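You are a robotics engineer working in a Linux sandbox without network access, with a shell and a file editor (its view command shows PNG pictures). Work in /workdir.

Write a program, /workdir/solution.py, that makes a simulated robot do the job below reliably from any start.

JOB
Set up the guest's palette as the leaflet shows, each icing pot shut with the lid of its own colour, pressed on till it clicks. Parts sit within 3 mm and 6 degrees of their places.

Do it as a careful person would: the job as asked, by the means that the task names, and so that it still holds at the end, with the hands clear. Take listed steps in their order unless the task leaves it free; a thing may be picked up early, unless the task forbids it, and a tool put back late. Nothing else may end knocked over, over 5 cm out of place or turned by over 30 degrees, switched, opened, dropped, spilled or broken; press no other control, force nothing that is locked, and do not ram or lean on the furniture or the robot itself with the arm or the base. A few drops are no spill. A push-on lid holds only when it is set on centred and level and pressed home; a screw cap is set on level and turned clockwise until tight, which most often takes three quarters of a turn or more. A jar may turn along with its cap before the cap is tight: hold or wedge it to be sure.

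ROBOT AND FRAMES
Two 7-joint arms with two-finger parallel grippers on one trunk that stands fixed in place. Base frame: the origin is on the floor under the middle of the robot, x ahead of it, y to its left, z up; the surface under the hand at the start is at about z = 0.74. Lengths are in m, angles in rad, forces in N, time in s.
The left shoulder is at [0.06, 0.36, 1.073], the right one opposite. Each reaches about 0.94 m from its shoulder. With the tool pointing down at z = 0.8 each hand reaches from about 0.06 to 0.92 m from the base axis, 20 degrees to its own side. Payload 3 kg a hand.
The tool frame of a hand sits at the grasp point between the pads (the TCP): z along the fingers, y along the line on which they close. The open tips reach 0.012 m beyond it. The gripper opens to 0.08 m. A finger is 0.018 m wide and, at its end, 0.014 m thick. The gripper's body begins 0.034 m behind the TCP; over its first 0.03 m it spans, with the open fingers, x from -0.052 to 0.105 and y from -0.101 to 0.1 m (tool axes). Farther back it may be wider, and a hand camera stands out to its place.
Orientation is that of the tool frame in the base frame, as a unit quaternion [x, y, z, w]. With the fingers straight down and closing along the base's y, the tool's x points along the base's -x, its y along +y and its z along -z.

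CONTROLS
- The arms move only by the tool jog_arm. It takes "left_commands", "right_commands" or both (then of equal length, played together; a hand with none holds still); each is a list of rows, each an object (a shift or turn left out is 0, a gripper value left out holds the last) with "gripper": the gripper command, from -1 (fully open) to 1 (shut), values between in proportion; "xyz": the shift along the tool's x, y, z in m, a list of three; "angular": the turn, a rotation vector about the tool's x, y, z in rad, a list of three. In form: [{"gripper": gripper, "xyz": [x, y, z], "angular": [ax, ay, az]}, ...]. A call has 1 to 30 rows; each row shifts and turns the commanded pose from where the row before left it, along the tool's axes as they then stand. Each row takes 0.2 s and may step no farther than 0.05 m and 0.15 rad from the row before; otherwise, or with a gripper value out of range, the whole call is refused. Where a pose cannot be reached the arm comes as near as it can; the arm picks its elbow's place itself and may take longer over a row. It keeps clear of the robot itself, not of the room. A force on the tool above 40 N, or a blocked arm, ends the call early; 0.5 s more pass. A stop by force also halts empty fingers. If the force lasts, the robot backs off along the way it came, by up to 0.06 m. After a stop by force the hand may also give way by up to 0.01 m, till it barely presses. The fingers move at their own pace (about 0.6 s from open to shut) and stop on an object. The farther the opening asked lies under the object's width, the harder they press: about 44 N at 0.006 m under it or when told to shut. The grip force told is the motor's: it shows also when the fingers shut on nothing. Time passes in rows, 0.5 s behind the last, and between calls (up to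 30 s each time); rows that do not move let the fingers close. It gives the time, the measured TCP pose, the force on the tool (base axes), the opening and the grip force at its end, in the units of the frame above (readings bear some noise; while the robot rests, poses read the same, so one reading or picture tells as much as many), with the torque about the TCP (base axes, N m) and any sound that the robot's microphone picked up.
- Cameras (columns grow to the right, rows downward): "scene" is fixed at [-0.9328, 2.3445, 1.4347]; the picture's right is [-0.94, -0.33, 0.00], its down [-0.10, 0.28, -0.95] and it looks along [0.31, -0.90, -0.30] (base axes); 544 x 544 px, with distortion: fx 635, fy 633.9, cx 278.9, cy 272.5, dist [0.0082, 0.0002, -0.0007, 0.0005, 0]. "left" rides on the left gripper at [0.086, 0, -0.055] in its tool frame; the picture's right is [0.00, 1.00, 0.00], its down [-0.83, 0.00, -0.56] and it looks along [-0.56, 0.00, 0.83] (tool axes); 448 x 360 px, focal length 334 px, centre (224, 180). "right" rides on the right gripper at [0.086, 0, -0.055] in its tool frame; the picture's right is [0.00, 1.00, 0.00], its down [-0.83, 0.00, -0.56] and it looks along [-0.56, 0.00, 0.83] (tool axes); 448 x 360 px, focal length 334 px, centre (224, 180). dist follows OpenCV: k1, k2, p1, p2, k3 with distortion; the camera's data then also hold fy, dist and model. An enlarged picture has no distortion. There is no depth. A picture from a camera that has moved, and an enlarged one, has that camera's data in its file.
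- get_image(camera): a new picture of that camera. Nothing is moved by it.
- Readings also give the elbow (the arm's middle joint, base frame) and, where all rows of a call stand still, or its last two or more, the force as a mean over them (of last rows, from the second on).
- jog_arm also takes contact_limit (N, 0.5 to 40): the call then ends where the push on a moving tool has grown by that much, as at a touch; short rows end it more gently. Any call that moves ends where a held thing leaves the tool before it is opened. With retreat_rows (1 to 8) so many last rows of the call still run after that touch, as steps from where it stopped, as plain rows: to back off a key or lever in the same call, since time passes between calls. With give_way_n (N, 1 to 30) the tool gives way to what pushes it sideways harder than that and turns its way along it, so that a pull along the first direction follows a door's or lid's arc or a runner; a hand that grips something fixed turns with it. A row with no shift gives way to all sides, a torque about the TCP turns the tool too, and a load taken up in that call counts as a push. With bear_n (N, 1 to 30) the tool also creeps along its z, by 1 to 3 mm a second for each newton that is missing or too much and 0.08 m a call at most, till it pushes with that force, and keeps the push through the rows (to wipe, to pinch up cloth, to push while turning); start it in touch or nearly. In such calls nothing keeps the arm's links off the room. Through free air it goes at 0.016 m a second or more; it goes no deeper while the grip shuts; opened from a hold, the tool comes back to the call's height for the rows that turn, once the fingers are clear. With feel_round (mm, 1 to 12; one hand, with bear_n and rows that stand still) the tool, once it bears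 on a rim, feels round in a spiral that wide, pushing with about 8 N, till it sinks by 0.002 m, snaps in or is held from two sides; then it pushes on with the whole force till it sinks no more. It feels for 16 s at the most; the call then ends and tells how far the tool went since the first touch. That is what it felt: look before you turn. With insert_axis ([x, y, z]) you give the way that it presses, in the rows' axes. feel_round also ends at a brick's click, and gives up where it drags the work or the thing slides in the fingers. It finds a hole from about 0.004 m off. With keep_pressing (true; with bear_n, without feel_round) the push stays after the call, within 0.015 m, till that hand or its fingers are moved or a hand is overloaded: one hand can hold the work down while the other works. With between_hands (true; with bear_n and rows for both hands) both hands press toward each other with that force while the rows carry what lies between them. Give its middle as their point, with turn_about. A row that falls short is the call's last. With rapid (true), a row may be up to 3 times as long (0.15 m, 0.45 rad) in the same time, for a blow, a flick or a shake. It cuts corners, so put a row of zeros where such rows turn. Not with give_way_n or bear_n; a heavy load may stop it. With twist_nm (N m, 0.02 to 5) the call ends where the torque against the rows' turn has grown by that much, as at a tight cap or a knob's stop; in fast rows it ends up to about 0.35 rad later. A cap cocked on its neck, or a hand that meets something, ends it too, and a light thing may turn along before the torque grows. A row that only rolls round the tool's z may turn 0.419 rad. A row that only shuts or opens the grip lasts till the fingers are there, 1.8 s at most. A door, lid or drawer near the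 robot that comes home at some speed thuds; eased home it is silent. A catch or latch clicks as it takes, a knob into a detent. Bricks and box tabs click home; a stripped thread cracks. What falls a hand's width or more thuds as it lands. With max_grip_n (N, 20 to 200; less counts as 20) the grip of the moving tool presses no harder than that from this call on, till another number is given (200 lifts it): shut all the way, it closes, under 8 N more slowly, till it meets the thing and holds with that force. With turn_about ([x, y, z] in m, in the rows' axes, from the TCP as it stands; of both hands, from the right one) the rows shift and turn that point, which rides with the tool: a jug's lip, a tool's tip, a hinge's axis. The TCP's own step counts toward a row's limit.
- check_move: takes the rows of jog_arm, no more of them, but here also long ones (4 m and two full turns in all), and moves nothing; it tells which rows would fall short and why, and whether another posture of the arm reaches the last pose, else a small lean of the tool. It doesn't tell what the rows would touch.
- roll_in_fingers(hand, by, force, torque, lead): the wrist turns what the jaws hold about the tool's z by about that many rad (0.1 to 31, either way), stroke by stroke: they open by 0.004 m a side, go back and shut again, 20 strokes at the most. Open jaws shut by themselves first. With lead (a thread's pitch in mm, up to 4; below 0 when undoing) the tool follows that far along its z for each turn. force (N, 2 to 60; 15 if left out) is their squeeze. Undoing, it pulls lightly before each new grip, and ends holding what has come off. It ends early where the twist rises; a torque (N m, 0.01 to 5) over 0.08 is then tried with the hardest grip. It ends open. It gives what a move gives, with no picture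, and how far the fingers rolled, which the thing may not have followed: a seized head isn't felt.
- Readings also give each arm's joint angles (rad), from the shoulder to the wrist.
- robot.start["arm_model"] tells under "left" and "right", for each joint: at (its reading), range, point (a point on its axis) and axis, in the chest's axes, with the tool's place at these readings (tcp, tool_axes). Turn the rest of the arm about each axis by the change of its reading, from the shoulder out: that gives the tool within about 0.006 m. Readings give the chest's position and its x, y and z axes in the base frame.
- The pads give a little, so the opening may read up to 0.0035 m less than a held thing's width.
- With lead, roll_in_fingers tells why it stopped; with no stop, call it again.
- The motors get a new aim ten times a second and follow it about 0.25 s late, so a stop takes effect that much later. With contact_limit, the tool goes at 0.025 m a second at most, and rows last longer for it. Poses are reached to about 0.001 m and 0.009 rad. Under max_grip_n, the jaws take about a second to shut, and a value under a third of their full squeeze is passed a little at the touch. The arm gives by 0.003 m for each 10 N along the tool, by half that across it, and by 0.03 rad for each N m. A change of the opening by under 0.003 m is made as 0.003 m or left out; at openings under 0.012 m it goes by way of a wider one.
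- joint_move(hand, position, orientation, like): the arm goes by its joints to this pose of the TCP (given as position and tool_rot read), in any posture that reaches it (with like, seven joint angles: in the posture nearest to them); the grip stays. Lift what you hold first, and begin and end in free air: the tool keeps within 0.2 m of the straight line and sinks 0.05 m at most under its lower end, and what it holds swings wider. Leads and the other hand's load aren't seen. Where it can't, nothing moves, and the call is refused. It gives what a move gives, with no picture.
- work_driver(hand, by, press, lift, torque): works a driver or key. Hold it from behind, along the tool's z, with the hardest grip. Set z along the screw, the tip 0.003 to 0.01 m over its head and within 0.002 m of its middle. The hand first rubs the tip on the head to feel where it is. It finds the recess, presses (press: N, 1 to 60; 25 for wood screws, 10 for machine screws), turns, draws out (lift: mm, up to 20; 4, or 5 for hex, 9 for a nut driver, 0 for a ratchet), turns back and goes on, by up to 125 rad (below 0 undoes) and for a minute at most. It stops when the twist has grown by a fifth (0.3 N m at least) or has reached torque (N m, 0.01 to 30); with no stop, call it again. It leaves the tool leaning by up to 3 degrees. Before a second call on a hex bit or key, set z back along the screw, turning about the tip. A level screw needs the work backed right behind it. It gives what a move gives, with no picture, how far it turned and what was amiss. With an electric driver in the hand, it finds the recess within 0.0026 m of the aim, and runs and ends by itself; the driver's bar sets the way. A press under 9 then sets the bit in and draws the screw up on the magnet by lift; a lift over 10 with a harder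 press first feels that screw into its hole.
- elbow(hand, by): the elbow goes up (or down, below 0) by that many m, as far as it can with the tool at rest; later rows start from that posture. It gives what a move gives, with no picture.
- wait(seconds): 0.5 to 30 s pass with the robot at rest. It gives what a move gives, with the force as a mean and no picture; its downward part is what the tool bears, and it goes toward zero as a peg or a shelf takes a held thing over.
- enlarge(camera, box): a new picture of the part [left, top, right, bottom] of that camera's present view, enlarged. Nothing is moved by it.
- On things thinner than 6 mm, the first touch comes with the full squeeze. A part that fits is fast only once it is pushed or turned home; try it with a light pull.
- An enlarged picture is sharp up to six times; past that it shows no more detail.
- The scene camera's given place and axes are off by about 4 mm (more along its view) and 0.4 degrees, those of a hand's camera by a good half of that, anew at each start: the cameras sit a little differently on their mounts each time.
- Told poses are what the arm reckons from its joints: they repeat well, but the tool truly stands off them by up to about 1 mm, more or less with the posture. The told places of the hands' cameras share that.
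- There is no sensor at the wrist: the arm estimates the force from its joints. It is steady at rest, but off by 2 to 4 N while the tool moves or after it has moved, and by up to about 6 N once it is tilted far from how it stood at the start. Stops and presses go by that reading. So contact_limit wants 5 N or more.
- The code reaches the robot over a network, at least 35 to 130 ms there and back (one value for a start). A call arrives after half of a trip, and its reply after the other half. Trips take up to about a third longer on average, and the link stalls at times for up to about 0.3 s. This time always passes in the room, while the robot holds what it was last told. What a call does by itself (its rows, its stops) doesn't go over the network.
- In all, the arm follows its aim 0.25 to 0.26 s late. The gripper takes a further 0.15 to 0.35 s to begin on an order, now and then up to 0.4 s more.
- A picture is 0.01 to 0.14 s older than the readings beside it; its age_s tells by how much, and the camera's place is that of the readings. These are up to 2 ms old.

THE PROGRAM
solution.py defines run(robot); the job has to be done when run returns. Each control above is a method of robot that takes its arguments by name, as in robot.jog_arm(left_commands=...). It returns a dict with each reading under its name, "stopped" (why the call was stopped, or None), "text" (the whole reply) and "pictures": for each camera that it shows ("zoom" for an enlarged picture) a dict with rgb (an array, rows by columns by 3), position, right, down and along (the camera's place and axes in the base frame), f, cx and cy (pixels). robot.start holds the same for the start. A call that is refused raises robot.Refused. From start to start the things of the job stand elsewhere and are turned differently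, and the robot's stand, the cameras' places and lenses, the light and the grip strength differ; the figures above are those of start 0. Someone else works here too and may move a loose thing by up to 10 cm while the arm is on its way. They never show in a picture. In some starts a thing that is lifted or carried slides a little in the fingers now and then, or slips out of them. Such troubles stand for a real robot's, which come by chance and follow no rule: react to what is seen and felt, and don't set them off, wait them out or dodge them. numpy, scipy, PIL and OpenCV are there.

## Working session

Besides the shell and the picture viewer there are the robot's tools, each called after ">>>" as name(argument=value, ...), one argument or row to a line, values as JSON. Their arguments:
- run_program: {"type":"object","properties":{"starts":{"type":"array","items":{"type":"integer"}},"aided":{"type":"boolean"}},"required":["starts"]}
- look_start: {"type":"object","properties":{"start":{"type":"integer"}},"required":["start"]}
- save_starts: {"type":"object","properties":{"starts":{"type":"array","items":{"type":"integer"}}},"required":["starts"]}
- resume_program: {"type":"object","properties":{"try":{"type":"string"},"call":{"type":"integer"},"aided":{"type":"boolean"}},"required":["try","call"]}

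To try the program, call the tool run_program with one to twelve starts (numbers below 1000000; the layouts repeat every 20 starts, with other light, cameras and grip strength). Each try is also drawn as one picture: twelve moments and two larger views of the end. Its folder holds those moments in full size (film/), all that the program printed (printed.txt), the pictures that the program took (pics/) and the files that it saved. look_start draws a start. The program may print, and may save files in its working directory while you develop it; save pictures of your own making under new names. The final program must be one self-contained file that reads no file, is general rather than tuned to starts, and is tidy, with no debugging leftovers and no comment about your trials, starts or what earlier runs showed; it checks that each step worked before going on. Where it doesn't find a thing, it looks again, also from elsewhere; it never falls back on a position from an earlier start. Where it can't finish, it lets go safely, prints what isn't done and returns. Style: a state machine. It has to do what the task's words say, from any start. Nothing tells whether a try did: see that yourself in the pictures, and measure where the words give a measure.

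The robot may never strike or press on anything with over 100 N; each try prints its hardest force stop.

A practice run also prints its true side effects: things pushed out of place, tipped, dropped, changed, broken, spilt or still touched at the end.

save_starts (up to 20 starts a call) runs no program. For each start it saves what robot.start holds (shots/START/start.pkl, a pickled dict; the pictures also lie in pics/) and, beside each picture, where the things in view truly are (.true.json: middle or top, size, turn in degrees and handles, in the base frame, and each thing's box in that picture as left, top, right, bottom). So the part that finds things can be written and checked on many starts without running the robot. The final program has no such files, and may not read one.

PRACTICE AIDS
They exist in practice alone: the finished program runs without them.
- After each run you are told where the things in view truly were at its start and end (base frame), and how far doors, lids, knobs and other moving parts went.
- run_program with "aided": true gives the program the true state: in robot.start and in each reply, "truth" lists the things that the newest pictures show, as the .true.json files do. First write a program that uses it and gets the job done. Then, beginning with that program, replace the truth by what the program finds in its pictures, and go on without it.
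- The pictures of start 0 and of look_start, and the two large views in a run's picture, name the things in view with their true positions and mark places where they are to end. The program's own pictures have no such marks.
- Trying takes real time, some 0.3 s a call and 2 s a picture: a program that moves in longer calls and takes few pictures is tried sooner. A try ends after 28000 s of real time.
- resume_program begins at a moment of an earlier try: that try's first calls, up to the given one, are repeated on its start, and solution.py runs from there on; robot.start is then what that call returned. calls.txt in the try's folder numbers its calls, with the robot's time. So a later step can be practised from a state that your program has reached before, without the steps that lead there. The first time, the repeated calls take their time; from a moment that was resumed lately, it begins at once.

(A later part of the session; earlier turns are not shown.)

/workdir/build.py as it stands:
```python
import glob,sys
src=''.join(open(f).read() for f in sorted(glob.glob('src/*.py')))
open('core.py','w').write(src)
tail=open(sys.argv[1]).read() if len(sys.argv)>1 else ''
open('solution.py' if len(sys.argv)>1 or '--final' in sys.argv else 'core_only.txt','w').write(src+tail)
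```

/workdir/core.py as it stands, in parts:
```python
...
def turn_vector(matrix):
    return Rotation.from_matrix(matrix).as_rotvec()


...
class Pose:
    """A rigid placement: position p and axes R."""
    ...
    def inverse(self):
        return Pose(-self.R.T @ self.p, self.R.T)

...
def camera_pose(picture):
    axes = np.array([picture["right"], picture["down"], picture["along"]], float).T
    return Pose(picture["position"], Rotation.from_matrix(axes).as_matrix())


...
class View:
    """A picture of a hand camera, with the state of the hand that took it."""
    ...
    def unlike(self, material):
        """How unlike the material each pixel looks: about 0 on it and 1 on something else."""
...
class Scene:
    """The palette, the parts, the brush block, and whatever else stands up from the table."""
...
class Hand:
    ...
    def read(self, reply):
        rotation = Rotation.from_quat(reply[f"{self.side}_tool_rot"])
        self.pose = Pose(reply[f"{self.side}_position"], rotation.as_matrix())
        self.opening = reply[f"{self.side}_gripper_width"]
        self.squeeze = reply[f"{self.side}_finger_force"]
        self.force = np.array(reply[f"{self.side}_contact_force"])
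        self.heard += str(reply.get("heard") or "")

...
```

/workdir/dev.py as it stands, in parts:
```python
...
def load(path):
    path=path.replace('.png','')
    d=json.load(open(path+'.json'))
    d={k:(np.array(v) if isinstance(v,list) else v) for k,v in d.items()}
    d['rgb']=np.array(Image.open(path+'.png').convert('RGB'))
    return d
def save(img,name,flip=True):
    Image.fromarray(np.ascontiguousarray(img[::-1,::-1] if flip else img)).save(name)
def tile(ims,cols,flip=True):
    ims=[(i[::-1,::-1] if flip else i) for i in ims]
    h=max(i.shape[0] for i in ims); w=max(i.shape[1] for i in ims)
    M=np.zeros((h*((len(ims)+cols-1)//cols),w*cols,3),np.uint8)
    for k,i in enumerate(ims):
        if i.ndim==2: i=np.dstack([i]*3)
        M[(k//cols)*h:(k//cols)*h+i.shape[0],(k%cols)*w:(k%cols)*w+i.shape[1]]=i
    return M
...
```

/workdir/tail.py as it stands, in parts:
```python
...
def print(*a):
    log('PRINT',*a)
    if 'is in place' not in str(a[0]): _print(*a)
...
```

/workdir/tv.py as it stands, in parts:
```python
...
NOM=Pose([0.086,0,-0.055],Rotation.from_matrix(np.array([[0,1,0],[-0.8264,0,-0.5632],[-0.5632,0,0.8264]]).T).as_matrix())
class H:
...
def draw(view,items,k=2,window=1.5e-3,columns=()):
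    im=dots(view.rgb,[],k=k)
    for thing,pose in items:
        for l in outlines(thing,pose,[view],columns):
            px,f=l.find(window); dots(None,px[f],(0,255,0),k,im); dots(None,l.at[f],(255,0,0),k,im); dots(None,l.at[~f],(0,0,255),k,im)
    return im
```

>>> run_program(
  starts=[0],
  aided=true,
)

```text
start 0: the program ran to its end; ended at 668 s after 477 calls; force stops 0; side effects: none; picture: runs/009_start0/film.png
truly, at the start (base frame, m): welled palette middle [0.52, -0.045, 0.757], turned -90.0 degrees; icing pot middle [0.436, 0.236, 0.757], turned -123.0 degrees; icing pot middle [0.355, 0.088, 0.757], turned 142.0 degrees; icing pot middle [0.595, 0.231, 0.757], turned 158.0 degrees; icing pot middle [0.345, 0.249, 0.757], turned -151.0 degrees; icing pot middle [0.738, 0.235, 0.757], turned -167.0 degrees; icing pot middle [0.489, 0.148, 0.757], turned -167.0 degrees; sprinkle shaker middle [0.613, 0.162, 0.77], turned -140.0 degrees; sprinkle shaker middle [0.684, 0.153, 0.77], turned 131.0 degrees; round brush middle [0.615, -0.291, 0.813], turned -69.0 degrees; flat brush middle [0.634, -0.339, 0.806], turned -69.0 degrees; pot lid middle [0.353, 0.015, 0.745], turned 175.0 degrees; pot lid middle [0.52, -0.319, 0.745], turned -86.0 degrees; pot lid middle [0.463, -0.237, 0.745], turned 91.0 degrees; pot lid middle [0.397, -0.253, 0.745], turned -8.0 degrees; pot lid middle [0.341, -0.387, 0.745], turned -65.0 degrees
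truly, at the end (base frame, m): welled palette middle [0.523, -0.044, 0.757], turned -90.0 degrees; icing pot middle [0.603, -0.071, 0.76], turned -123.0 degrees; icing pot middle [0.53, -0.165, 0.76], turned 150.0 degrees; icing pot middle [0.473, -0.141, 0.76], turned -144.0 degrees; icing pot middle [0.445, -0.086, 0.76], turned 162.0 degrees; icing pot middle [0.441, -0.023, 0.76], turned -168.0 degrees; sprinkle shaker middle [0.55, -0.094, 0.777], turned -134.0 degrees; sprinkle shaker middle [0.494, -0.058, 0.773], turned 146.0 degrees; round brush middle [0.615, -0.291, 0.813], turned -69.0 degrees; flat brush middle [0.634, -0.339, 0.806], turned -69.0 degrees; pot lid middle [0.603, -0.071, 0.775], turned 128.0 degrees; pot lid middle [0.58, -0.13, 0.775], turned -88.0 degrees; pot lid middle [0.53, -0.165, 0.775], turned 68.0 degrees; pot lid middle [0.473, -0.141, 0.775], turned -45.0 degrees; pot lid middle [0.445, -0.086, 0.775], turned 3.0 degrees; pot lid middle [0.441, -0.023, 0.775], turned -68.0 degrees
The pink pot is not in the fingers.
The black shaker is not in the fingers.
The black shaker is not in the fingers.
The black shaker is nowhere to be seen.
Not done: black shaker, red brush, blue brush.
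```

```bash
cd /workdir && cat runs/009_start0/log.txt | grep -v -E "next_part|release|\] (grasp|carry|aim|verify|approach|insert|press)" | cut -c1-170
```

```text
[0 0s 0r] find_palette None left
[3 5s 5r] survey None left
  mounts [([85.5, -0.4, -54.4], [84.3, 0.1, -51.0], [-0.1, 2.6, 0.1]), ([86.3, -0.1, -54.8], [86.9, -1.2, -56.3], [-1.0, 0.8, 5.9])] pal [519.2, -44.6, 740.0] -90.09 miss
[53 74s 92r] plan green pot right
  plan left cost 3.19 tilt 0 yaw -38 -45 at [596.1, 231.1, 740.0] spot None
  seen err [0.6, -0.0, 0.0] tilt 0.0/0
  load#64 True slid [-0.3, -0.3, 0.3] 0.0deg sup 0.76 err [0.8, 0.1, -0.1] tilt 0.1/0
  pal#64 True seatmove [1.4, 0.0] sup 0.83/126 err [0.6, 0.4, 0.0] tilt 0.0/0 miss [-2.1, -1.5, 36.4]
  load#66 True slid [-0.0, -0.2, 0.5] 0.6deg sup 0.75 err [0.9, -0.2, -0.3] tilt 0.5/0
  pal#66 True seatmove [-0.1, -0.3] sup 0.78/107 err [0.6, 0.1, 0.0] tilt 0.0/0 miss [-0.0, 0.7, 14.2]
  load#68 True slid [-0.0, -0.2, 0.4] 0.4deg sup 0.73 err [0.1, 0.3, 0.0] tilt 0.3/0
  pal#68 True seatmove [-0.0, 0.1] sup 0.79/105 err [0.4, 0.2, 0.0] tilt 0.0/0 miss [0.3, -0.0, 15.5]
  left -0.1 F [0.6, -1.3, 1.0] w 0.0389
  pal#72 True seatmove [0.7, -0.3] sup 0.92/150 err [0.7, -0.1, 0.0] tilt 0.0/0 
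PRINT The green pot is in place.
[72 120s 135r] plan pink pot left
  plan left cost 2.67 tilt 0 yaw -75 -90 at [355.3, 88.1, 740.0] spot None
  seen err [1.0, 0.4, 0.0] tilt 0.0/0
[78 130s 145r] lost pink pot left
PRINT The pink pot is not in the fingers.
[80 132s 148r] search pink pot left
[86 142s 159r] plan pink pot left
  plan left cost 2.68 tilt 0 yaw -30 -22 at [429.1, 155.1, 740.0] spot None
  seen err [-0.2, -0.5, 0.0] tilt 0.0/0
  load#95 True slid [-0.3, -0.3, 1.1] 0.6deg sup 0.82 err [0.1, -0.0, -0.7] tilt 0.7/0
  pal#95 True seatmove [-0.4, -0.5] sup 0.87/121 err [0.3, 0.0, 0.0] tilt 0.0/0 miss [-0.1, -1.2, 34.8]
  load#97 True slid [-0.3, -0.3, 1.4] 0.9deg sup 0.77 err [0.6, -0.7, -1.1] tilt 0.4/1
  pal#97 True seatmove [0.1, -0.4] sup 0.82/108 err [0.5, -0.3, 0.0] tilt 0.0/0 miss [0.3, 0.6, 15.4]
  load#99 True slid [-0.1, -0.3, 1.2] 0.8deg sup 0.73 err [0.8, -0.5, -0.9] tilt 0.5/1
  pal#99 True seatmove [0.2, 0.1] sup 0.85/108 err [0.6, -0.2, 0.0] tilt 0.0/0 miss [0.6, -0.3, 15.6]
  load#101 True slid [-0.1, -0.4, 1.2] 0.8deg sup 0.70 err [0.1, -0.6, -0.5] tilt 0.3/1
  pal#101 True seatmove [-0.2, 0.0] sup 0.86/107 err [0.5, -0.2, 0.0] tilt 0.0/0 miss [-0.0, -0.6, 14.0]
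  left 0.8 F [-1.4, 0.4, 1.0] w 0.0388
  pal#105 True seatmove [-0.0, -0.0] sup 0.86/122 err [0.4, -0.3, 0.0] tilt 0.0/0 
PRINT The pink pot is in place.
[105 166s 196r] plan yellow pot left
  plan left cost 2.56 tilt 0 yaw -45 -45 at [436.1, 236.7, 740.0] spot None
  seen err [-0.2, 0.8, 0.0] tilt 0.0/0
  load#114 True slid [-0.5, -0.4, -0.2] 0.2deg sup 0.79 err [0.4, -0.3, -0.7] tilt 0.1/0
  pal#114 True seatmove [0.3, 0.3] sup 0.89/105 err [0.7, 0.1, 0.0] tilt 0.0/0 miss [-0.1, -1.9, 35.8]
  load#116 True slid [0.0, -0.5, -0.2] 0.6deg sup 0.74 err [-0.5, -0.0, -0.4] tilt 0.5/0
  pal#116 True seatmove [-0.5, -0.6] sup 0.90/67 err [0.3, -0.4, 0.0] tilt 0.0/0 miss [0.4, 1.1, 15.1]
  load#118 True slid [-0.0, -0.5, -0.2] 0.6deg sup 0.79 err [-0.6, 0.4, -0.6] tilt 0.3/1
  pal#118 True seatmove [0.1, 0.2] sup 0.90/69 err [0.3, -0.4, 0.0] tilt 0.0/0 miss [0.5, -0.8, 14.9]
  load#120 True slid [0.1, -0.5, -0.2] 0.6deg sup 0.77 err [0.1, 0.4, -0.5] tilt 0.4/0
  pal#120 True seatmove [0.1, -0.1] sup 0.87/68 err [0.4, -0.4, 0.0] tilt 0.0/0 miss [-0.0, 0.4, 15.0]
  left 0.2 F [-0.5, -2.6, 1.3] w 0.0388
  pal#124 True seatmove [0.4, 0.2] sup 0.87/115 err [-0.2, -0.1, 0.0] tilt 0.0/0 
PRINT The yellow pot is in place.
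[124 188s 230r] plan teal pot left
  plan left cost 2.55 tilt 0 yaw -52 -52 at [489.2, 147.9, 740.0] spot None
  seen err [-0.1, 0.0, 0.0] tilt 0.0/0
  load#133 True slid [0.3, -0.3, -0.3] -0.7deg sup 0.72 err [0.1, -0.3, -0.3] tilt 0.8/1
  pal#133 True seatmove [0.4, -0.2] sup 1.00/91 err [0.3, -0.1, 0.0] tilt 0.0/0 miss [-0.7, -0.5, 36.2]
  load#135 True slid [0.8, -0.3, -0.6] -0.6deg sup 0.62 err [-0.5, 0.3, 0.3] tilt 0.3/0
  pal#135 True seatmove [0.1, -0.1] sup 1.00/62 err [0.4, -0.0, 0.0] tilt 0.0/0 miss [-0.4, 0.4, 14.8]
  left 0.8 F [0.0, -1.8, -0.6] w 0.0391
  pal#139 True seatmove [-0.1, 0.1] sup 0.90/224 err [0.2, -0.1, 0.0] tilt 0.0/0 
PRINT The teal pot is in place.
[139 205s 255r] plan orange pot left
  plan left cost 3.52 tilt 0 yaw -67 -97 at [739.3, 235.0, 740.0] spot None
  seen err [0.7, -0.0, 0.0] tilt 0.0/0
  load#148 True slid [1.3, -0.4, -0.3] 1.5deg sup 0.77 err [0.7, 0.2, -0.1] tilt 1.1/0
  pal#148 True seatmove [0.0, 0.0] sup 0.85/101 err [0.3, -0.1, 0.0] tilt 0.0/0 miss [-0.2, -0.1, 36.4]
  load#150 True slid [2.0, -0.5, -0.5] 2.1deg sup 0.70 err [0.7, 0.1, -0.0] tilt 0.8/1
  pal#150 True seatmove [0.0, 0.3] sup 0.91/66 err [0.3, 0.1, 0.0] tilt 0.0/0 miss [-0.2, 0.4, 15.5]
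  left 0.8 F [-1.2, 0.1, 4.2] w 0.0388
  pal#154 True seatmove [0.0, -0.6] sup 0.80/144 err [0.3, -0.3, 0.0] tilt 0.0/0 
PRINT The orange pot is in place.
[154 226s 288r] plan purple pot left
  plan right cost 3.46 tilt 0 yaw 97 105 at [344.7, 249.2, 740.0] spot None
  seen err [-1.0, 0.3, 0.0] tilt 0.0/0
  load#164 True slid [1.1, 0.4, -0.1] 0.7deg sup 0.73 err [-1.2, 0.5, -0.4] tilt 0.6/1
  pal#164 True seatmove [-1.9, 0.8] sup 0.87/77 err [-1.4, 0.4, 0.0] tilt 0.0/0 miss [1.1, -1.8, 36.1]
  load#166 True slid [1.6, 0.4, -0.7] 0.3deg sup 0.60 err [-1.0, -0.6, 0.2] tilt 0.4/1
  pal#166 True seatmove [-0.2, -0.2] sup 0.84/62 err [-1.9, 0.3, 0.0] tilt 0.0/0 miss [-0.8, 0.5, 16.7]
  load#168 True slid [1.5, 0.5, -0.0] 1.0deg sup 0.64 err [-1.3, 0.2, 0.0] tilt 0.5/1
  pal#168 True seatmove [0.2, 0.3] sup 0.84/63 err [-1.5, 0.5, 0.0] tilt 0.0/0 miss [-2.0, 0.9, 14.5]
  load#170 True slid [1.6, 0.4, -0.5] 0.6deg sup 0.62 err [-0.7, -0.1, 0.1] tilt 0.4/1
  pal#170 True seatmove [-0.0, -0.2] sup 0.81/63 err [-2.1, 0.6, 0.0] tilt 0.0/0 miss [-0.5, 1.0, 15.6]
  left 0.2 F [0.5, 0.0, 1.2] w 0.0391
  pal#175 True seatmove [-0.2, 0.9] sup 0.77/175 err [-1.2, 0.9, 0.0] tilt 0.0/0 
PRINT The purple pot is in place.
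[175 258s 332r] plan teal lid right
  plan right cost 0.00 tilt 0 yaw 52 52 at [360.5, -122.8, 740.0] spot None
  seen err [-36.6, 130.5, 0.5] tilt 0.0/0
  load#184 True slid [-0.8, 0.4, 0.6] -0.0deg sup 0.92 err [84.1, -37.1, 77.5] tilt 0.1/0
  pal#184 True seatmove [0.5, -0.1] sup 0.82/111 err [-0.7, 0.8, 0.0] tilt 0.0/0 miss [-0.8, 1.5, 47.7]
  load#186 True slid [-0.6, 0.3, 0.5] -0.2deg sup 1.00 err [84.6, -39.0, 42.7] tilt 0.3/0
  pal#186 True seatmove [-0.1, -0.2] sup 0.86/83 err [-0.8, 0.6, 0.0] tilt 0.0/0 miss [-0.3, -0.1, 12.9]
  load#188 True slid [-0.2, 0.3, 0.1] 0.6deg sup 1.00 err [84.6, -39.5, 42.4] tilt 0.5/0
  pal#188 True seatmove [0.1, 0.2] sup 0.86/81 err [-0.6, 0.8, 0.0] tilt 0.0/0 miss [-0.5, -0.9, 12.6]
  load#190 True slid [-0.2, 0.3, 0.2] 0.4deg sup 1.00 err [85.4, -39.0, 42.4] tilt 0.3/0
  pal#190 True seatmove [-0.2, 0.0] sup 0.83/86 err [-0.8, 1.0, 0.0] tilt 0.0/0 miss [0.6, -0.5, 12.6]
  HEARD 195 snap
  left -0.2 F [-3.9, -1.7, 22.5] w 0.0452
  pal#198 True seatmove [0.2, 0.4] sup 0.76/240 err [-0.7, 1.1, 0.0] tilt 0.0/0 
PRINT The teal lid is in place.
[198 282s 373r] plan orange lid right
  plan right cost 4.51 tilt 12 yaw 7 75 at [339.2, -387.6, 740.0] spot None
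  seen err [-0.5, 0.6, 0.5] tilt 0.0/0
  load#207 True slid [0.1, 0.3, 0.4] 0.4deg sup 0.80 err [-0.5, 0.8, -1.2] tilt 0.1/1
  pal#207 True seatmove [0.2, -0.4] sup 0.87/113 err [-0.5, 0.8, 0.0] tilt 0.0/0 miss [-1.4, 0.9, 48.0]
  load#209 True slid [0.4, 0.4, 0.0] 0.6deg sup 0.94 err [-0.9, 0.5, -0.4] tilt 0.6/1
  pal#209 True seatmove [-0.2, -0.0] sup 0.87/55 err [-0.8, 0.9, 0.0] tilt 0.0/0 miss [-0.6, 0.5, 12.8]
  load#211 True slid [0.1, 0.4, 0.2] -0.2deg sup 0.97 err [-0.9, 0.5, -0.4] tilt 0.8/0
  pal#211 True seatmove [0.0, 0.0] sup 0.81/57 err [-0.8, 0.9, 0.0] tilt 0.0/0 miss [-0.5, 0.6, 12.8]
  load#213 True slid [-0.0, 0.4, 0.3] -0.4deg sup 0.97 err [-0.6, 1.1, -0.8] tilt 0.4/1
  pal#213 True seatmove [-0.0, -0.0] sup 0.89/56 err [-0.9, 1.1, 0.0] tilt 0.0/0 miss [-0.2, 1.1, 11.4]
  HEARD 219 snap
  left -0.6 F [-3.9, -2.0, 19.3] w 0.0452
  pal#222 True seatmove [0.1, -0.0] sup 0.87/175 err [-0.7, 0.9, 0.0] tilt 0.0/0 
PRINT The orange lid is in place.
[222 308s 421r] plan purple lid right
  plan right cost 0.73 tilt 0 yaw 15 -22 at [395.8, -253.1, 740.0] spot None
  seen err [-1.3, -0.2, 0.5] tilt 0.0/0
  load#231 True slid [-1.5, 0.4, 1.1] -0.0deg sup 0.97 err [0.7, 0.0, -0.6] tilt 0.2/0
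  pal#231 True seatmove [0.0, 0.3] sup 0.87/111 err [-0.1, 1.0, 0.0] tilt 0.0/0 miss [1.5, -1.2, 47.6]
  load#233 True slid [-1.1, 0.5, 0.7] 0.3deg sup 1.00 err [0.4, -0.2, -0.8] tilt 0.1/0
  pal#233 True seatmove [0.3, -0.2] sup 0.90/70 err [0.2, 0.7, 0.0] tilt 0.0/0 miss [-1.1, 0.8, 12.4]
  load#235 True slid [-1.4, 0.4, 1.0] -0.1deg sup 1.00 err [0.7, 0.3, -1.0] tilt 0.2/0
  pal#235 True seatmove [-0.3, 0.3] sup 0.87/69 err [-0.1, 1.0, 0.0] tilt 0.0/0 miss [0.5, 0.0, 12.2]
  load#237 True slid [-1.4, 0.4, 0.9] -0.0deg sup 1.00 err [0.4, -0.3, -1.0] tilt 0.5/1
  pal#237 True seatmove [0.1, 0.1] sup 0.90/70 err [-0.1, 1.1, 0.0] tilt 0.0/0 miss [-0.9, 0.4, 12.2]
  HEARD 242 snap
  left -0.6 F [-1.4, -3.6, 18.7] w 0.0451
  pal#245 True seatmove [-0.1, 0.1] sup 0.85/159 err [-0.0, 0.2, 0.0] tilt 0.0/0 
PRINT The purple lid is in place.
[245 333s 472r] plan green lid right
  plan right cost 0.10 tilt 0 yaw 38 15 at [462.6, -237.4, 740.0] spot None
  seen err [-0.2, 0.1, 0.5] tilt 0.0/0
  load#254 True slid [-0.7, 0.4, 0.9] -0.3deg sup 0.92 err [0.5, 0.6, -1.1] tilt 0.3/0
  pal#254 True seatmove [0.1, 0.1] sup 0.85/114 err [-0.2, 0.3, 0.0] tilt 0.0/0 miss [0.8, 1.2, 47.1]
  load#256 True slid [-0.4, 0.5, 0.6] 0.1deg sup 1.00 err [0.7, 0.9, -0.1] tilt 0.2/0
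  pal#256 True seatmove [-0.6, 0.0] sup 0.93/60 err [-0.4, 0.3, 0.0] tilt 0.0/0 miss [0.6, -0.6, 12.1]
  HEARD 261 snap
  left -0.5 F [-3.0, -0.2, 17.2] w 0.0454
  pal#264 True seatmove [0.4, -0.2] sup 0.87/142 err [-0.3, 0.1, 0.0] tilt 0.0/0 
PRINT The green lid is in place.
[264 354s 508r] plan pink lid right
  plan right cost 0.03 tilt 0 yaw 38 38 at [519.3, -318.8, 740.0] spot None
  seen err [-0.6, 0.8, 0.5] tilt 0.0/0
  load#273 True slid [0.0, 0.3, -0.5] 0.5deg sup 0.89 err [-0.9, 0.1, 0.7] tilt 0.4/0
  pal#273 True seatmove [-0.2, 0.3] sup 0.84/99 err [-0.7, 0.3, 0.0] tilt 0.0/0 miss [0.6, 0.1, 47.9]
  load#275 True slid [-0.1, 0.3, -0.4] 0.7deg sup 1.00 err [-0.2, 0.1, 0.5] tilt 0.1/1
  pal#275 True seatmove [0.2, 0.1] sup 0.86/70 err [-1.2, -0.1, 0.0] tilt 0.0/0 miss [0.1, -0.1, 12.7]
  load#277 True slid [-0.3, 0.3, -0.3] 0.5deg sup 1.00 err [-0.1, 0.4, 0.5] tilt 0.1/1
  pal#277 True seatmove [0.2, 0.1] sup 0.82/71 err [-1.1, 0.0, 0.0] tilt 0.0/0 miss [0.0, 0.1, 12.7]
  load#279 True slid [-0.2, 0.3, -0.4] 0.8deg sup 0.97 err [-0.0, 0.1, 0.6] tilt 0.2/1
  pal#279 True seatmove [0.1, -0.2] sup 0.87/68 err [-1.1, -0.2, 0.0] tilt 0.0/0 miss [-0.0, -0.1, 11.8]
  HEARD 284 snap
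  left 0.3 F [-3.1, -1.6, 15.6] w 0.0456
  pal#287 True seatmove [-0.4, -0.3] sup 0.92/107 err [-0.7, 0.0, 0.0] tilt 0.0/0 
PRINT The pink lid is in place.
[287 380s 552r] plan yellow lid right
  plan right cost 0.25 tilt 0 yaw 105 60 at [353.3, 14.5, 740.0] spot None
  seen err [-1.2, -0.1, 0.5] tilt 0.0/0
  load#296 True slid [-0.1, 0.4, 0.9] -0.1deg sup 0.92 err [-0.2, 1.1, -0.2] tilt 0.2/0
  pal#296 True seatmove [-0.3, 0.0] sup 0.83/92 err [-0.9, 0.2, 0.0] tilt 0.0/0 miss [0.2, 0.9, 47.0]
  load#298 True slid [-0.2, 0.4, 1.0] -0.1deg sup 1.00 err [-0.6, 1.7, -0.7] tilt 0.3/0
  pal#298 True seatmove [-0.2, 0.0] sup 0.86/65 err [-1.0, 0.5, 0.0] tilt 0.0/0 miss [-0.1, 0.4, 11.5]
  load#300 True slid [-0.2, 0.4, 1.0] -0.3deg sup 1.00 err [-0.5, 1.7, -0.6] tilt 0.2/0
  pal#300 True seatmove [0.2, 0.1] sup 0.84/67 err [-0.8, 0.6, 0.0] tilt 0.0/0 miss [-0.1, 0.4, 12.6]
  load#302 True slid [-0.2, 0.4, 1.0] -0.4deg sup 0.97 err [0.0, 0.9, -0.5] tilt 0.3/0
  pal#302 True seatmove [-0.0, -0.3] sup 0.91/68 err [-0.9, 0.3, 0.0] tilt 0.0/0 miss [0.4, 0.8, 12.7]
  HEARD 309 snap
  left -0.6 F [-5.7, -1.9, 23.4] w 0.0451
  pal#312 True seatmove [0.3, 0.0] sup 0.85/110 err [-0.6, 0.1, 0.0] tilt 0.0/0 
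PRINT The yellow lid is in place.
[312 406s 596r] plan white shaker right
  plan left cost 0.95 tilt 0 yaw -15 0 at [684.7, 153.2, 740.0] spot None
  seen err [0.3, 0.4, 0.0] tilt 0.0/0
  load#322 True slid [0.1, -0.1, 1.3] 0.5deg sup 0.62 err [1.2, -0.1, -1.0] tilt 0.7/0
  pal#322 True seatmove [1.1, -0.7] sup 0.85/150 err [0.4, -0.5, 0.0] tilt 0.0/0 miss [-2.3, 0.2, 38.5]
  load#324 True slid [1.7, -0.3, -0.8] 1.4deg sup 0.77 err [-0.4, -0.0, 1.5] tilt 0.6/1
  pal#324 True seatmove [0.2, 0.0] sup 0.87/105 err [0.6, -0.4, 0.0] tilt 0.0/0 miss [-1.0, -0.8, 19.0]
  load#326 True slid [2.2, -0.4, -1.2] 1.6deg sup 0.80 err [-0.2, -0.1, 2.1] tilt 0.4/1
  pal#326 True seatmove [0.0, -0.2] sup 0.85/106 err [0.6, -0.6, 0.0] tilt 0.0/0 miss [-0.7, 0.4, 18.6]
  load#328 True slid [2.4, -0.4, -1.4] 2.2deg sup 0.83 err [0.2, 0.1, 1.7] tilt 0.5/2
  pal#328 True seatmove [0.0, 0.2] sup 0.83/102 err [0.6, -0.5, 0.0] tilt 0.0/0 miss [0.5, -0.4, 18.2]
  STOP 330 jog_arm {'contact_limit': 8} stopped in row 7 (left hand): the force on the tool changed by as much as was asked; the commanded pose now lies on the row's line
  left 2.2 F [-1.2, -2.5, 1.6] w 0.0299
  pal#333 True seatmove [1.1, 0.8] sup 0.84/198 err [-0.2, 0.1, 0.0] tilt 0.0/0 
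PRINT The white shaker is in place.
[333 437s 638r] plan black shaker left
  plan left cost 0.07 tilt 0 yaw -30 -30 at [613.5, 162.3, 740.0] spot None
  seen err [0.3, 0.1, 0.0] tilt 0.0/0
  load#342 False slid [0.0, 0.0, 0.0] 0.0deg sup 0.28 err [1.6, -0.4, -0.6] tilt 0.2/0
[342 448s 652r] lost black shaker left
PRINT The black shaker is not in the fingers.
[344 451s 655r] search black shaker left
[350 459s 666r] plan black shaker left
  plan left cost 0.16 tilt 0 yaw -30 -30 at [542.3, -83.9, 740.0] spot None
  seen err [3.2, -1.5, -3.0] tilt 0.0/0
  load#359 True slid [-0.0, -0.3, 2.0] 0.7deg sup 0.53 err [4.0, -2.6, -6.4] tilt 0.6/0
  pal#359 True seatmove [-0.2, -0.4] sup 0.88/103 err [-0.3, 0.1, 0.0] tilt 0.0/0 miss [0.5, -0.6, 37.1]
  load#361 False slid [-0.0, -0.3, 2.0] 0.7deg sup 0.21 err [4.4, -2.1, -6.5] tilt 0.3/1
[361 474s 685r] lost black shaker left
PRINT The black shaker is not in the fingers.
[363 477s 687r] search black shaker left
[369 485s 699r] find_palette black shaker left
[371 488s 704r] survey black shaker left
  mounts [([85.5, -0.4, -54.4], [84.4, 0.1, -51.2], [0.2, 2.3, 1.2]), ([86.3, -0.1, -54.8], [87.0, -1.8, -55.5], [-2.6, -0.4, 5.4])] pal [522.2, -43.8, 740.0] -90.59 miss
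[421 557s 797r] search black shaker right
[421 557s 797r] find_palette black shaker right
[425 579s 818r] survey black shaker left
  mounts [([85.5, -0.4, -54.4], [84.5, 0.2, -51.6], [0.2, 2.4, 1.4]), ([86.3, -0.1, -54.8], [86.8, -1.6, -55.6], [-2.1, 0.1, 5.6])] pal [522.2, -43.8, 740.0] -90.58 missi
[475 649s 917r] search black shaker right
PRINT The black shaker is nowhere to be seen.
[475 649s 917r] give_up black shaker right
[475 649s 917r] withdraw black shaker right
PRINT Not done: black shaker, red brush, blue brush.
end 477 667.9 930.0974588394165
```

```bash
cd /workdir && cat >> tv.py <<'E'
class Replay:
    def __init__(s,run):
        s.dir=glob.glob(f'runs/{run}*')[0]; s.V=pickle.load(open(s.dir+'/views.pkl','rb'))
    def get(s,n):
        d=s.V[n]; h=H(d['side']); h.told_mount=Pose(*d['told']); h.mount=Pose(*d['mount']); h.opening=d['opening']; h.pose=Pose(*d['pose'])
        f=glob.glob(f'{s.dir}/pics/{n:03d}_*.png')[0]; v=View(load(f),h); v.n=n; v.truth=d['truth']
        sc=Scene()
        if d['pal']: sc.palette.pose=Pose(*d['pal'])
        sc.block=d['block']
        for k,(p,holder,seated) in d['parts'].items():
            q=sc.parts[k]; q.pose=p and Pose(*p); q.holder=h if holder else None; q.seated=seated
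        sc.palette.filled={q.colour for q in sc.parts.values() if q.seated}
        return v,sc,d['part'] and sc.parts[d['part']]
def gray(m,k=2,scale=150): return cv2.resize(np.dstack([np.clip(m*scale,0,255).astype(np.uint8)]*3),None,fx=k,fy=k)
E
python - <<'E'
from tv import *
R=Replay('009_start0')
ims=[];ms=[]
for n in (322,328,342,359,361,170):
    v,sc,q=R.get(n); ims.append(draw(v,[(q,q.pose)],k=2,window=1e-3)[280:,290:610]); ms.append(gray(v.unlike(q.colour))[280:,290:610])
save(np.vstack([tile(ims,6),tile(ms,6)]),'v/a.png',False)
for side in ('left','right'):
    M=[]
    for n,d in R.V.items():
        if d['side']==side and n%7==0:
            m=Pose(*d['pose']).inverse()@camera_pose(load(glob.glob(f'{R.dir}/pics/{n:03d}_*.png')[0])); M.append(np.r_[m.p*1000,turn_vector(NOM.R.T@m.R)*1000])
    print(side,np.mean(M,0),np.std(M,0),len(M))
E
```

```text
Traceback (most recent call last):
  File "<stdin>", line 5, in <module>
  File "/workdir/tv.py", line 31, in get
    f=glob.glob(f'{s.dir}/pics/{n:03d}_*.png')[0]; v=View(load(f),h); v.n=n; v.truth=d['truth']
      ~~~~~~~~~~~~~~~~~~~~~~~~~~~~~~~~~~~~~~~~^^^
IndexError: list index out of range
```

View /workdir/v/a.png

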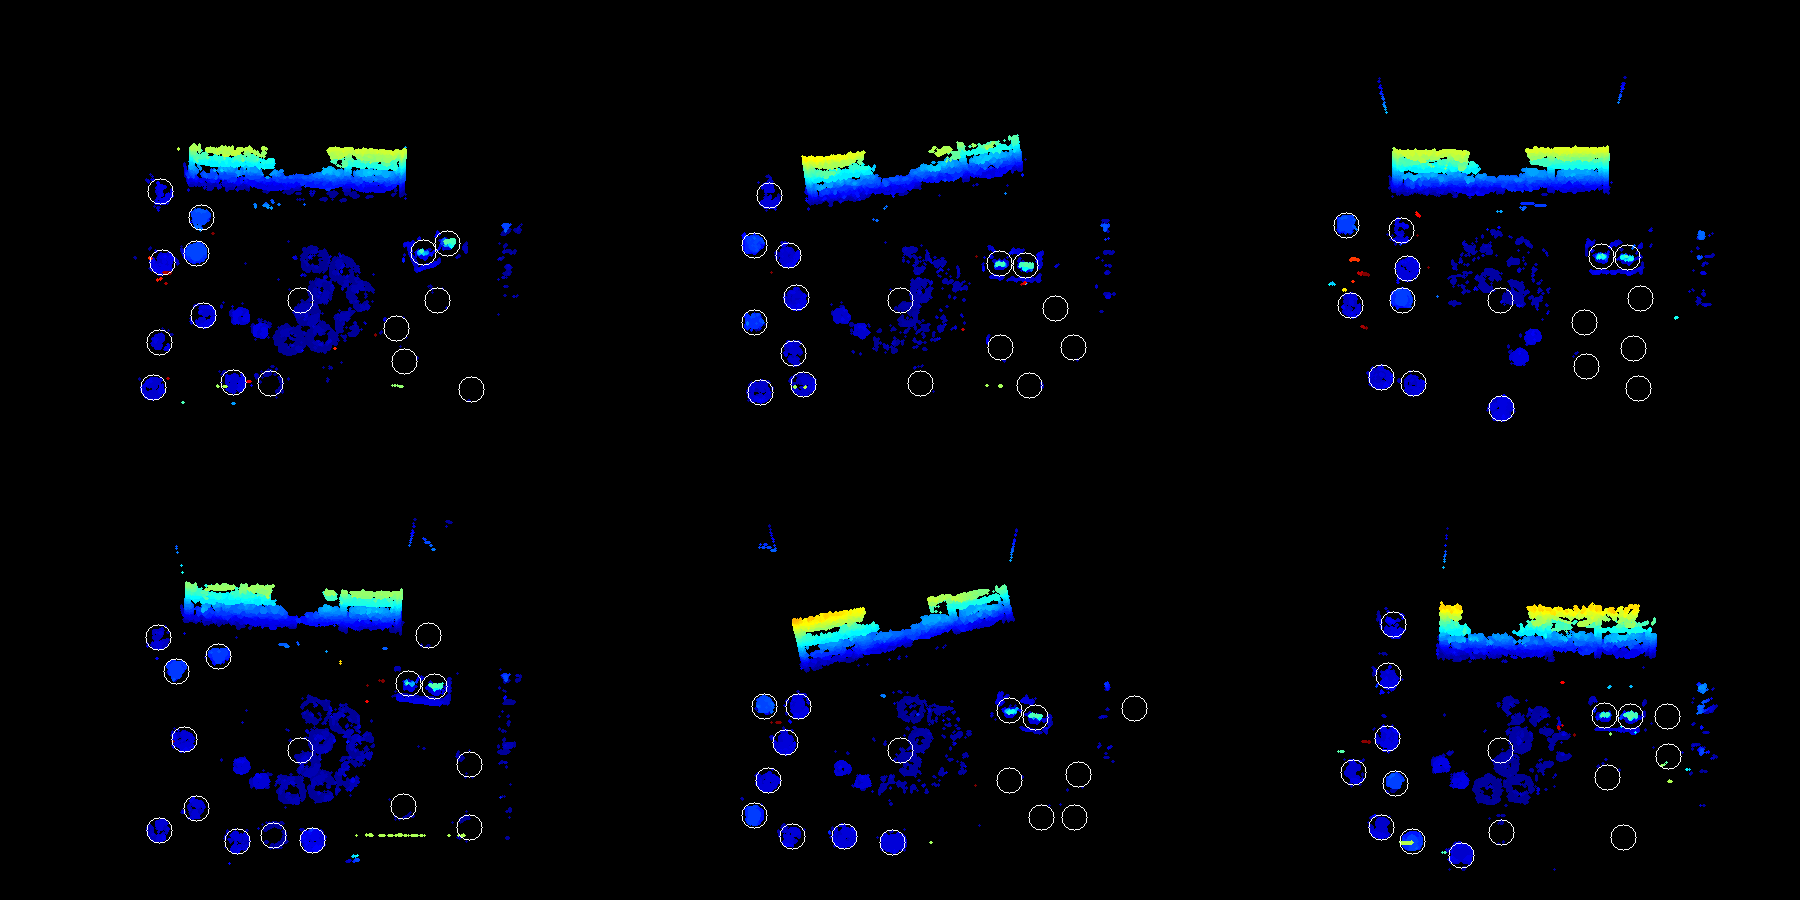

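```bash
cd /workdir && ls runs/009_start0/pics | grep png | tr '\n' ' ' | cut -c1-1500; ls runs/009_start0/pics | grep -c png; python -c "
import pickle; V=pickle.load(open('runs/009_start0/views.pkl','rb')); print(len(V),list(V)[:60])"; sed -n '50,66p' runs/009_start0/calls.txt; du -sh runs/009_start0; df -h /workdir | tail -1
```

```text
000_left.png 000_right.png 000_scene.png 003_left.png 006_left.png 008_left.png 010_left.png 013_left.png 015_left.png 017_left.png 020_left.png 022_left.png 025_left.png 027_left.png 033_right.png 035_right.png 037_right.png 040_right.png 042_right.png 044_right.png 047_right.png 049_right.png 051_right.png 053_right.png 056_right.png 059_right.png 061_right.png 064_right.png 071_left.png 078_left.png 081_left.png 083_left.png 087_left.png 091_left.png 100_left.png 102_left.png 104_left.png 108_left.png 115_left.png 117_left.png 119_left.png 121_left.png 126_left.png 129_left.png 136_left.png 138_left.png 140_left.png 142_left.png 147_left.png 150_left.png 157_left.png 159_left.png 163_left.png 167_left.png 173_left.png 176_left.png 180_left.png 185_right.png 192_right.png 194_right.png 196_right.png 198_right.png 204_right.png 207_right.png 213_right.png 215_right.png 218_right.png 220_right.png 228_right.png 231_right.png 238_right.png 240_right.png 242_right.png 244_right.png 254_right.png 257_right.png 264_right.png 266_right.png 268_right.png 270_right.png 278_right.png 281_right.png 288_right.png 290_right.png 298_right.png 302_right.png 308_right.png 310_right.png 312_right.png 314_right.png 323_right.png 326_right.png 332_right.png 334_right.png 336_right.png 338_right.png 349_right.png 353_left.png 360_left.png 362_left.png 364_left.png 366_left.png 371_left.png 374_left.png 381_left.png 385_left.png 387_left.png 389_left.png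 392_left.png 399_left.png 401_left.png 4
164
161 [3, 5, 7, 9, 11, 13, 15, 17, 19, 21, 23, 27, 29, 31, 33, 35, 37, 39, 41, 43, 45, 47, 49, 51, 53, 58, 64, 66, 68, 72, 75, 82, 84, 86, 89, 95, 97, 99, 101, 105, 108, 114, 116, 118, 120, 124, 127, 133, 135, 139, 142, 148, 150, 154, 158, 164, 166, 168, 170, 175]
50 70.7 s jog_arm
51 70.7 s get_image
52 73.8 s jog_arm
53 73.8 s get_image
54 95.5 s jog_arm
55 97.4 s jog_arm
56 97.5 s check_move
57 102.5 s jog_arm
58 102.6 s get_image
59 103.9 s jog_arm
60 105.5 s jog_arm
61 107.1 s jog_arm
62 108.1 s jog_arm
63 112.4 s jog_arm
64 112.5 s get_image
65 113.9 s jog_arm
66 114.0 s get_image
42M	runs/009_start0
/dev/vda        252G  1.7G   80G   2% /
```

```bash
cd /workdir && python - <<'E'
s=open('tv.py').read()
s=s.replace("s.V=pickle.load(open(s.dir+'/views.pkl','rb'))","s.V=pickle.load(open(s.dir+'/views.pkl','rb')); s.F=dict(zip(s.V,sorted((f for f in glob.glob(s.dir+'/pics/*.png') if not f.split('/')[-1].startswith('000_') and 'zoom' not in f),key=lambda f:int(f.split('/')[-1].split('_')[0]))))")
s=s.replace("f=glob.glob(f'{s.dir}/pics/{n:03d}_*.png')[0]","f=s.F[n]")
open('tv.py','w').write(s)
E
python - <<'E'
from tv import *
R=Replay('009_start0')
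ims=[];ms=[]
for n in (322,328,342,359,361,170):
    v,sc,q=R.get(n); ims.append(draw(v,[(q,q.pose)],k=2,window=1e-3)[280:,290:610]); ms.append(gray(v.unlike(q.colour))[280:,290:610])
save(np.vstack([tile(ims,6),tile(ms,6)]),'v/a.png',False)
for side in ('left','right'):
    M=[]
    for n,d in R.V.items():
        if d['side']==side:
            m=Pose(*d['pose']).inverse()@camera_pose(load(R.F[n])); M.append(np.r_[m.p*1000,turn_vector(NOM.R.T@m.R)*1000])
    print(side,np.mean(M,0),np.std(M,0),len(M))
E
```

```text
left [ 85.34  -0.46 -54.18   1.16   0.79   0.28] [0.29 0.36 0.2  1.09 1.03 1.  ] 79
right [ 86.01   0.23 -54.72   0.51   0.52   0.61] [0.34 0.36 0.2  0.91 1.11 0.88] 82
```

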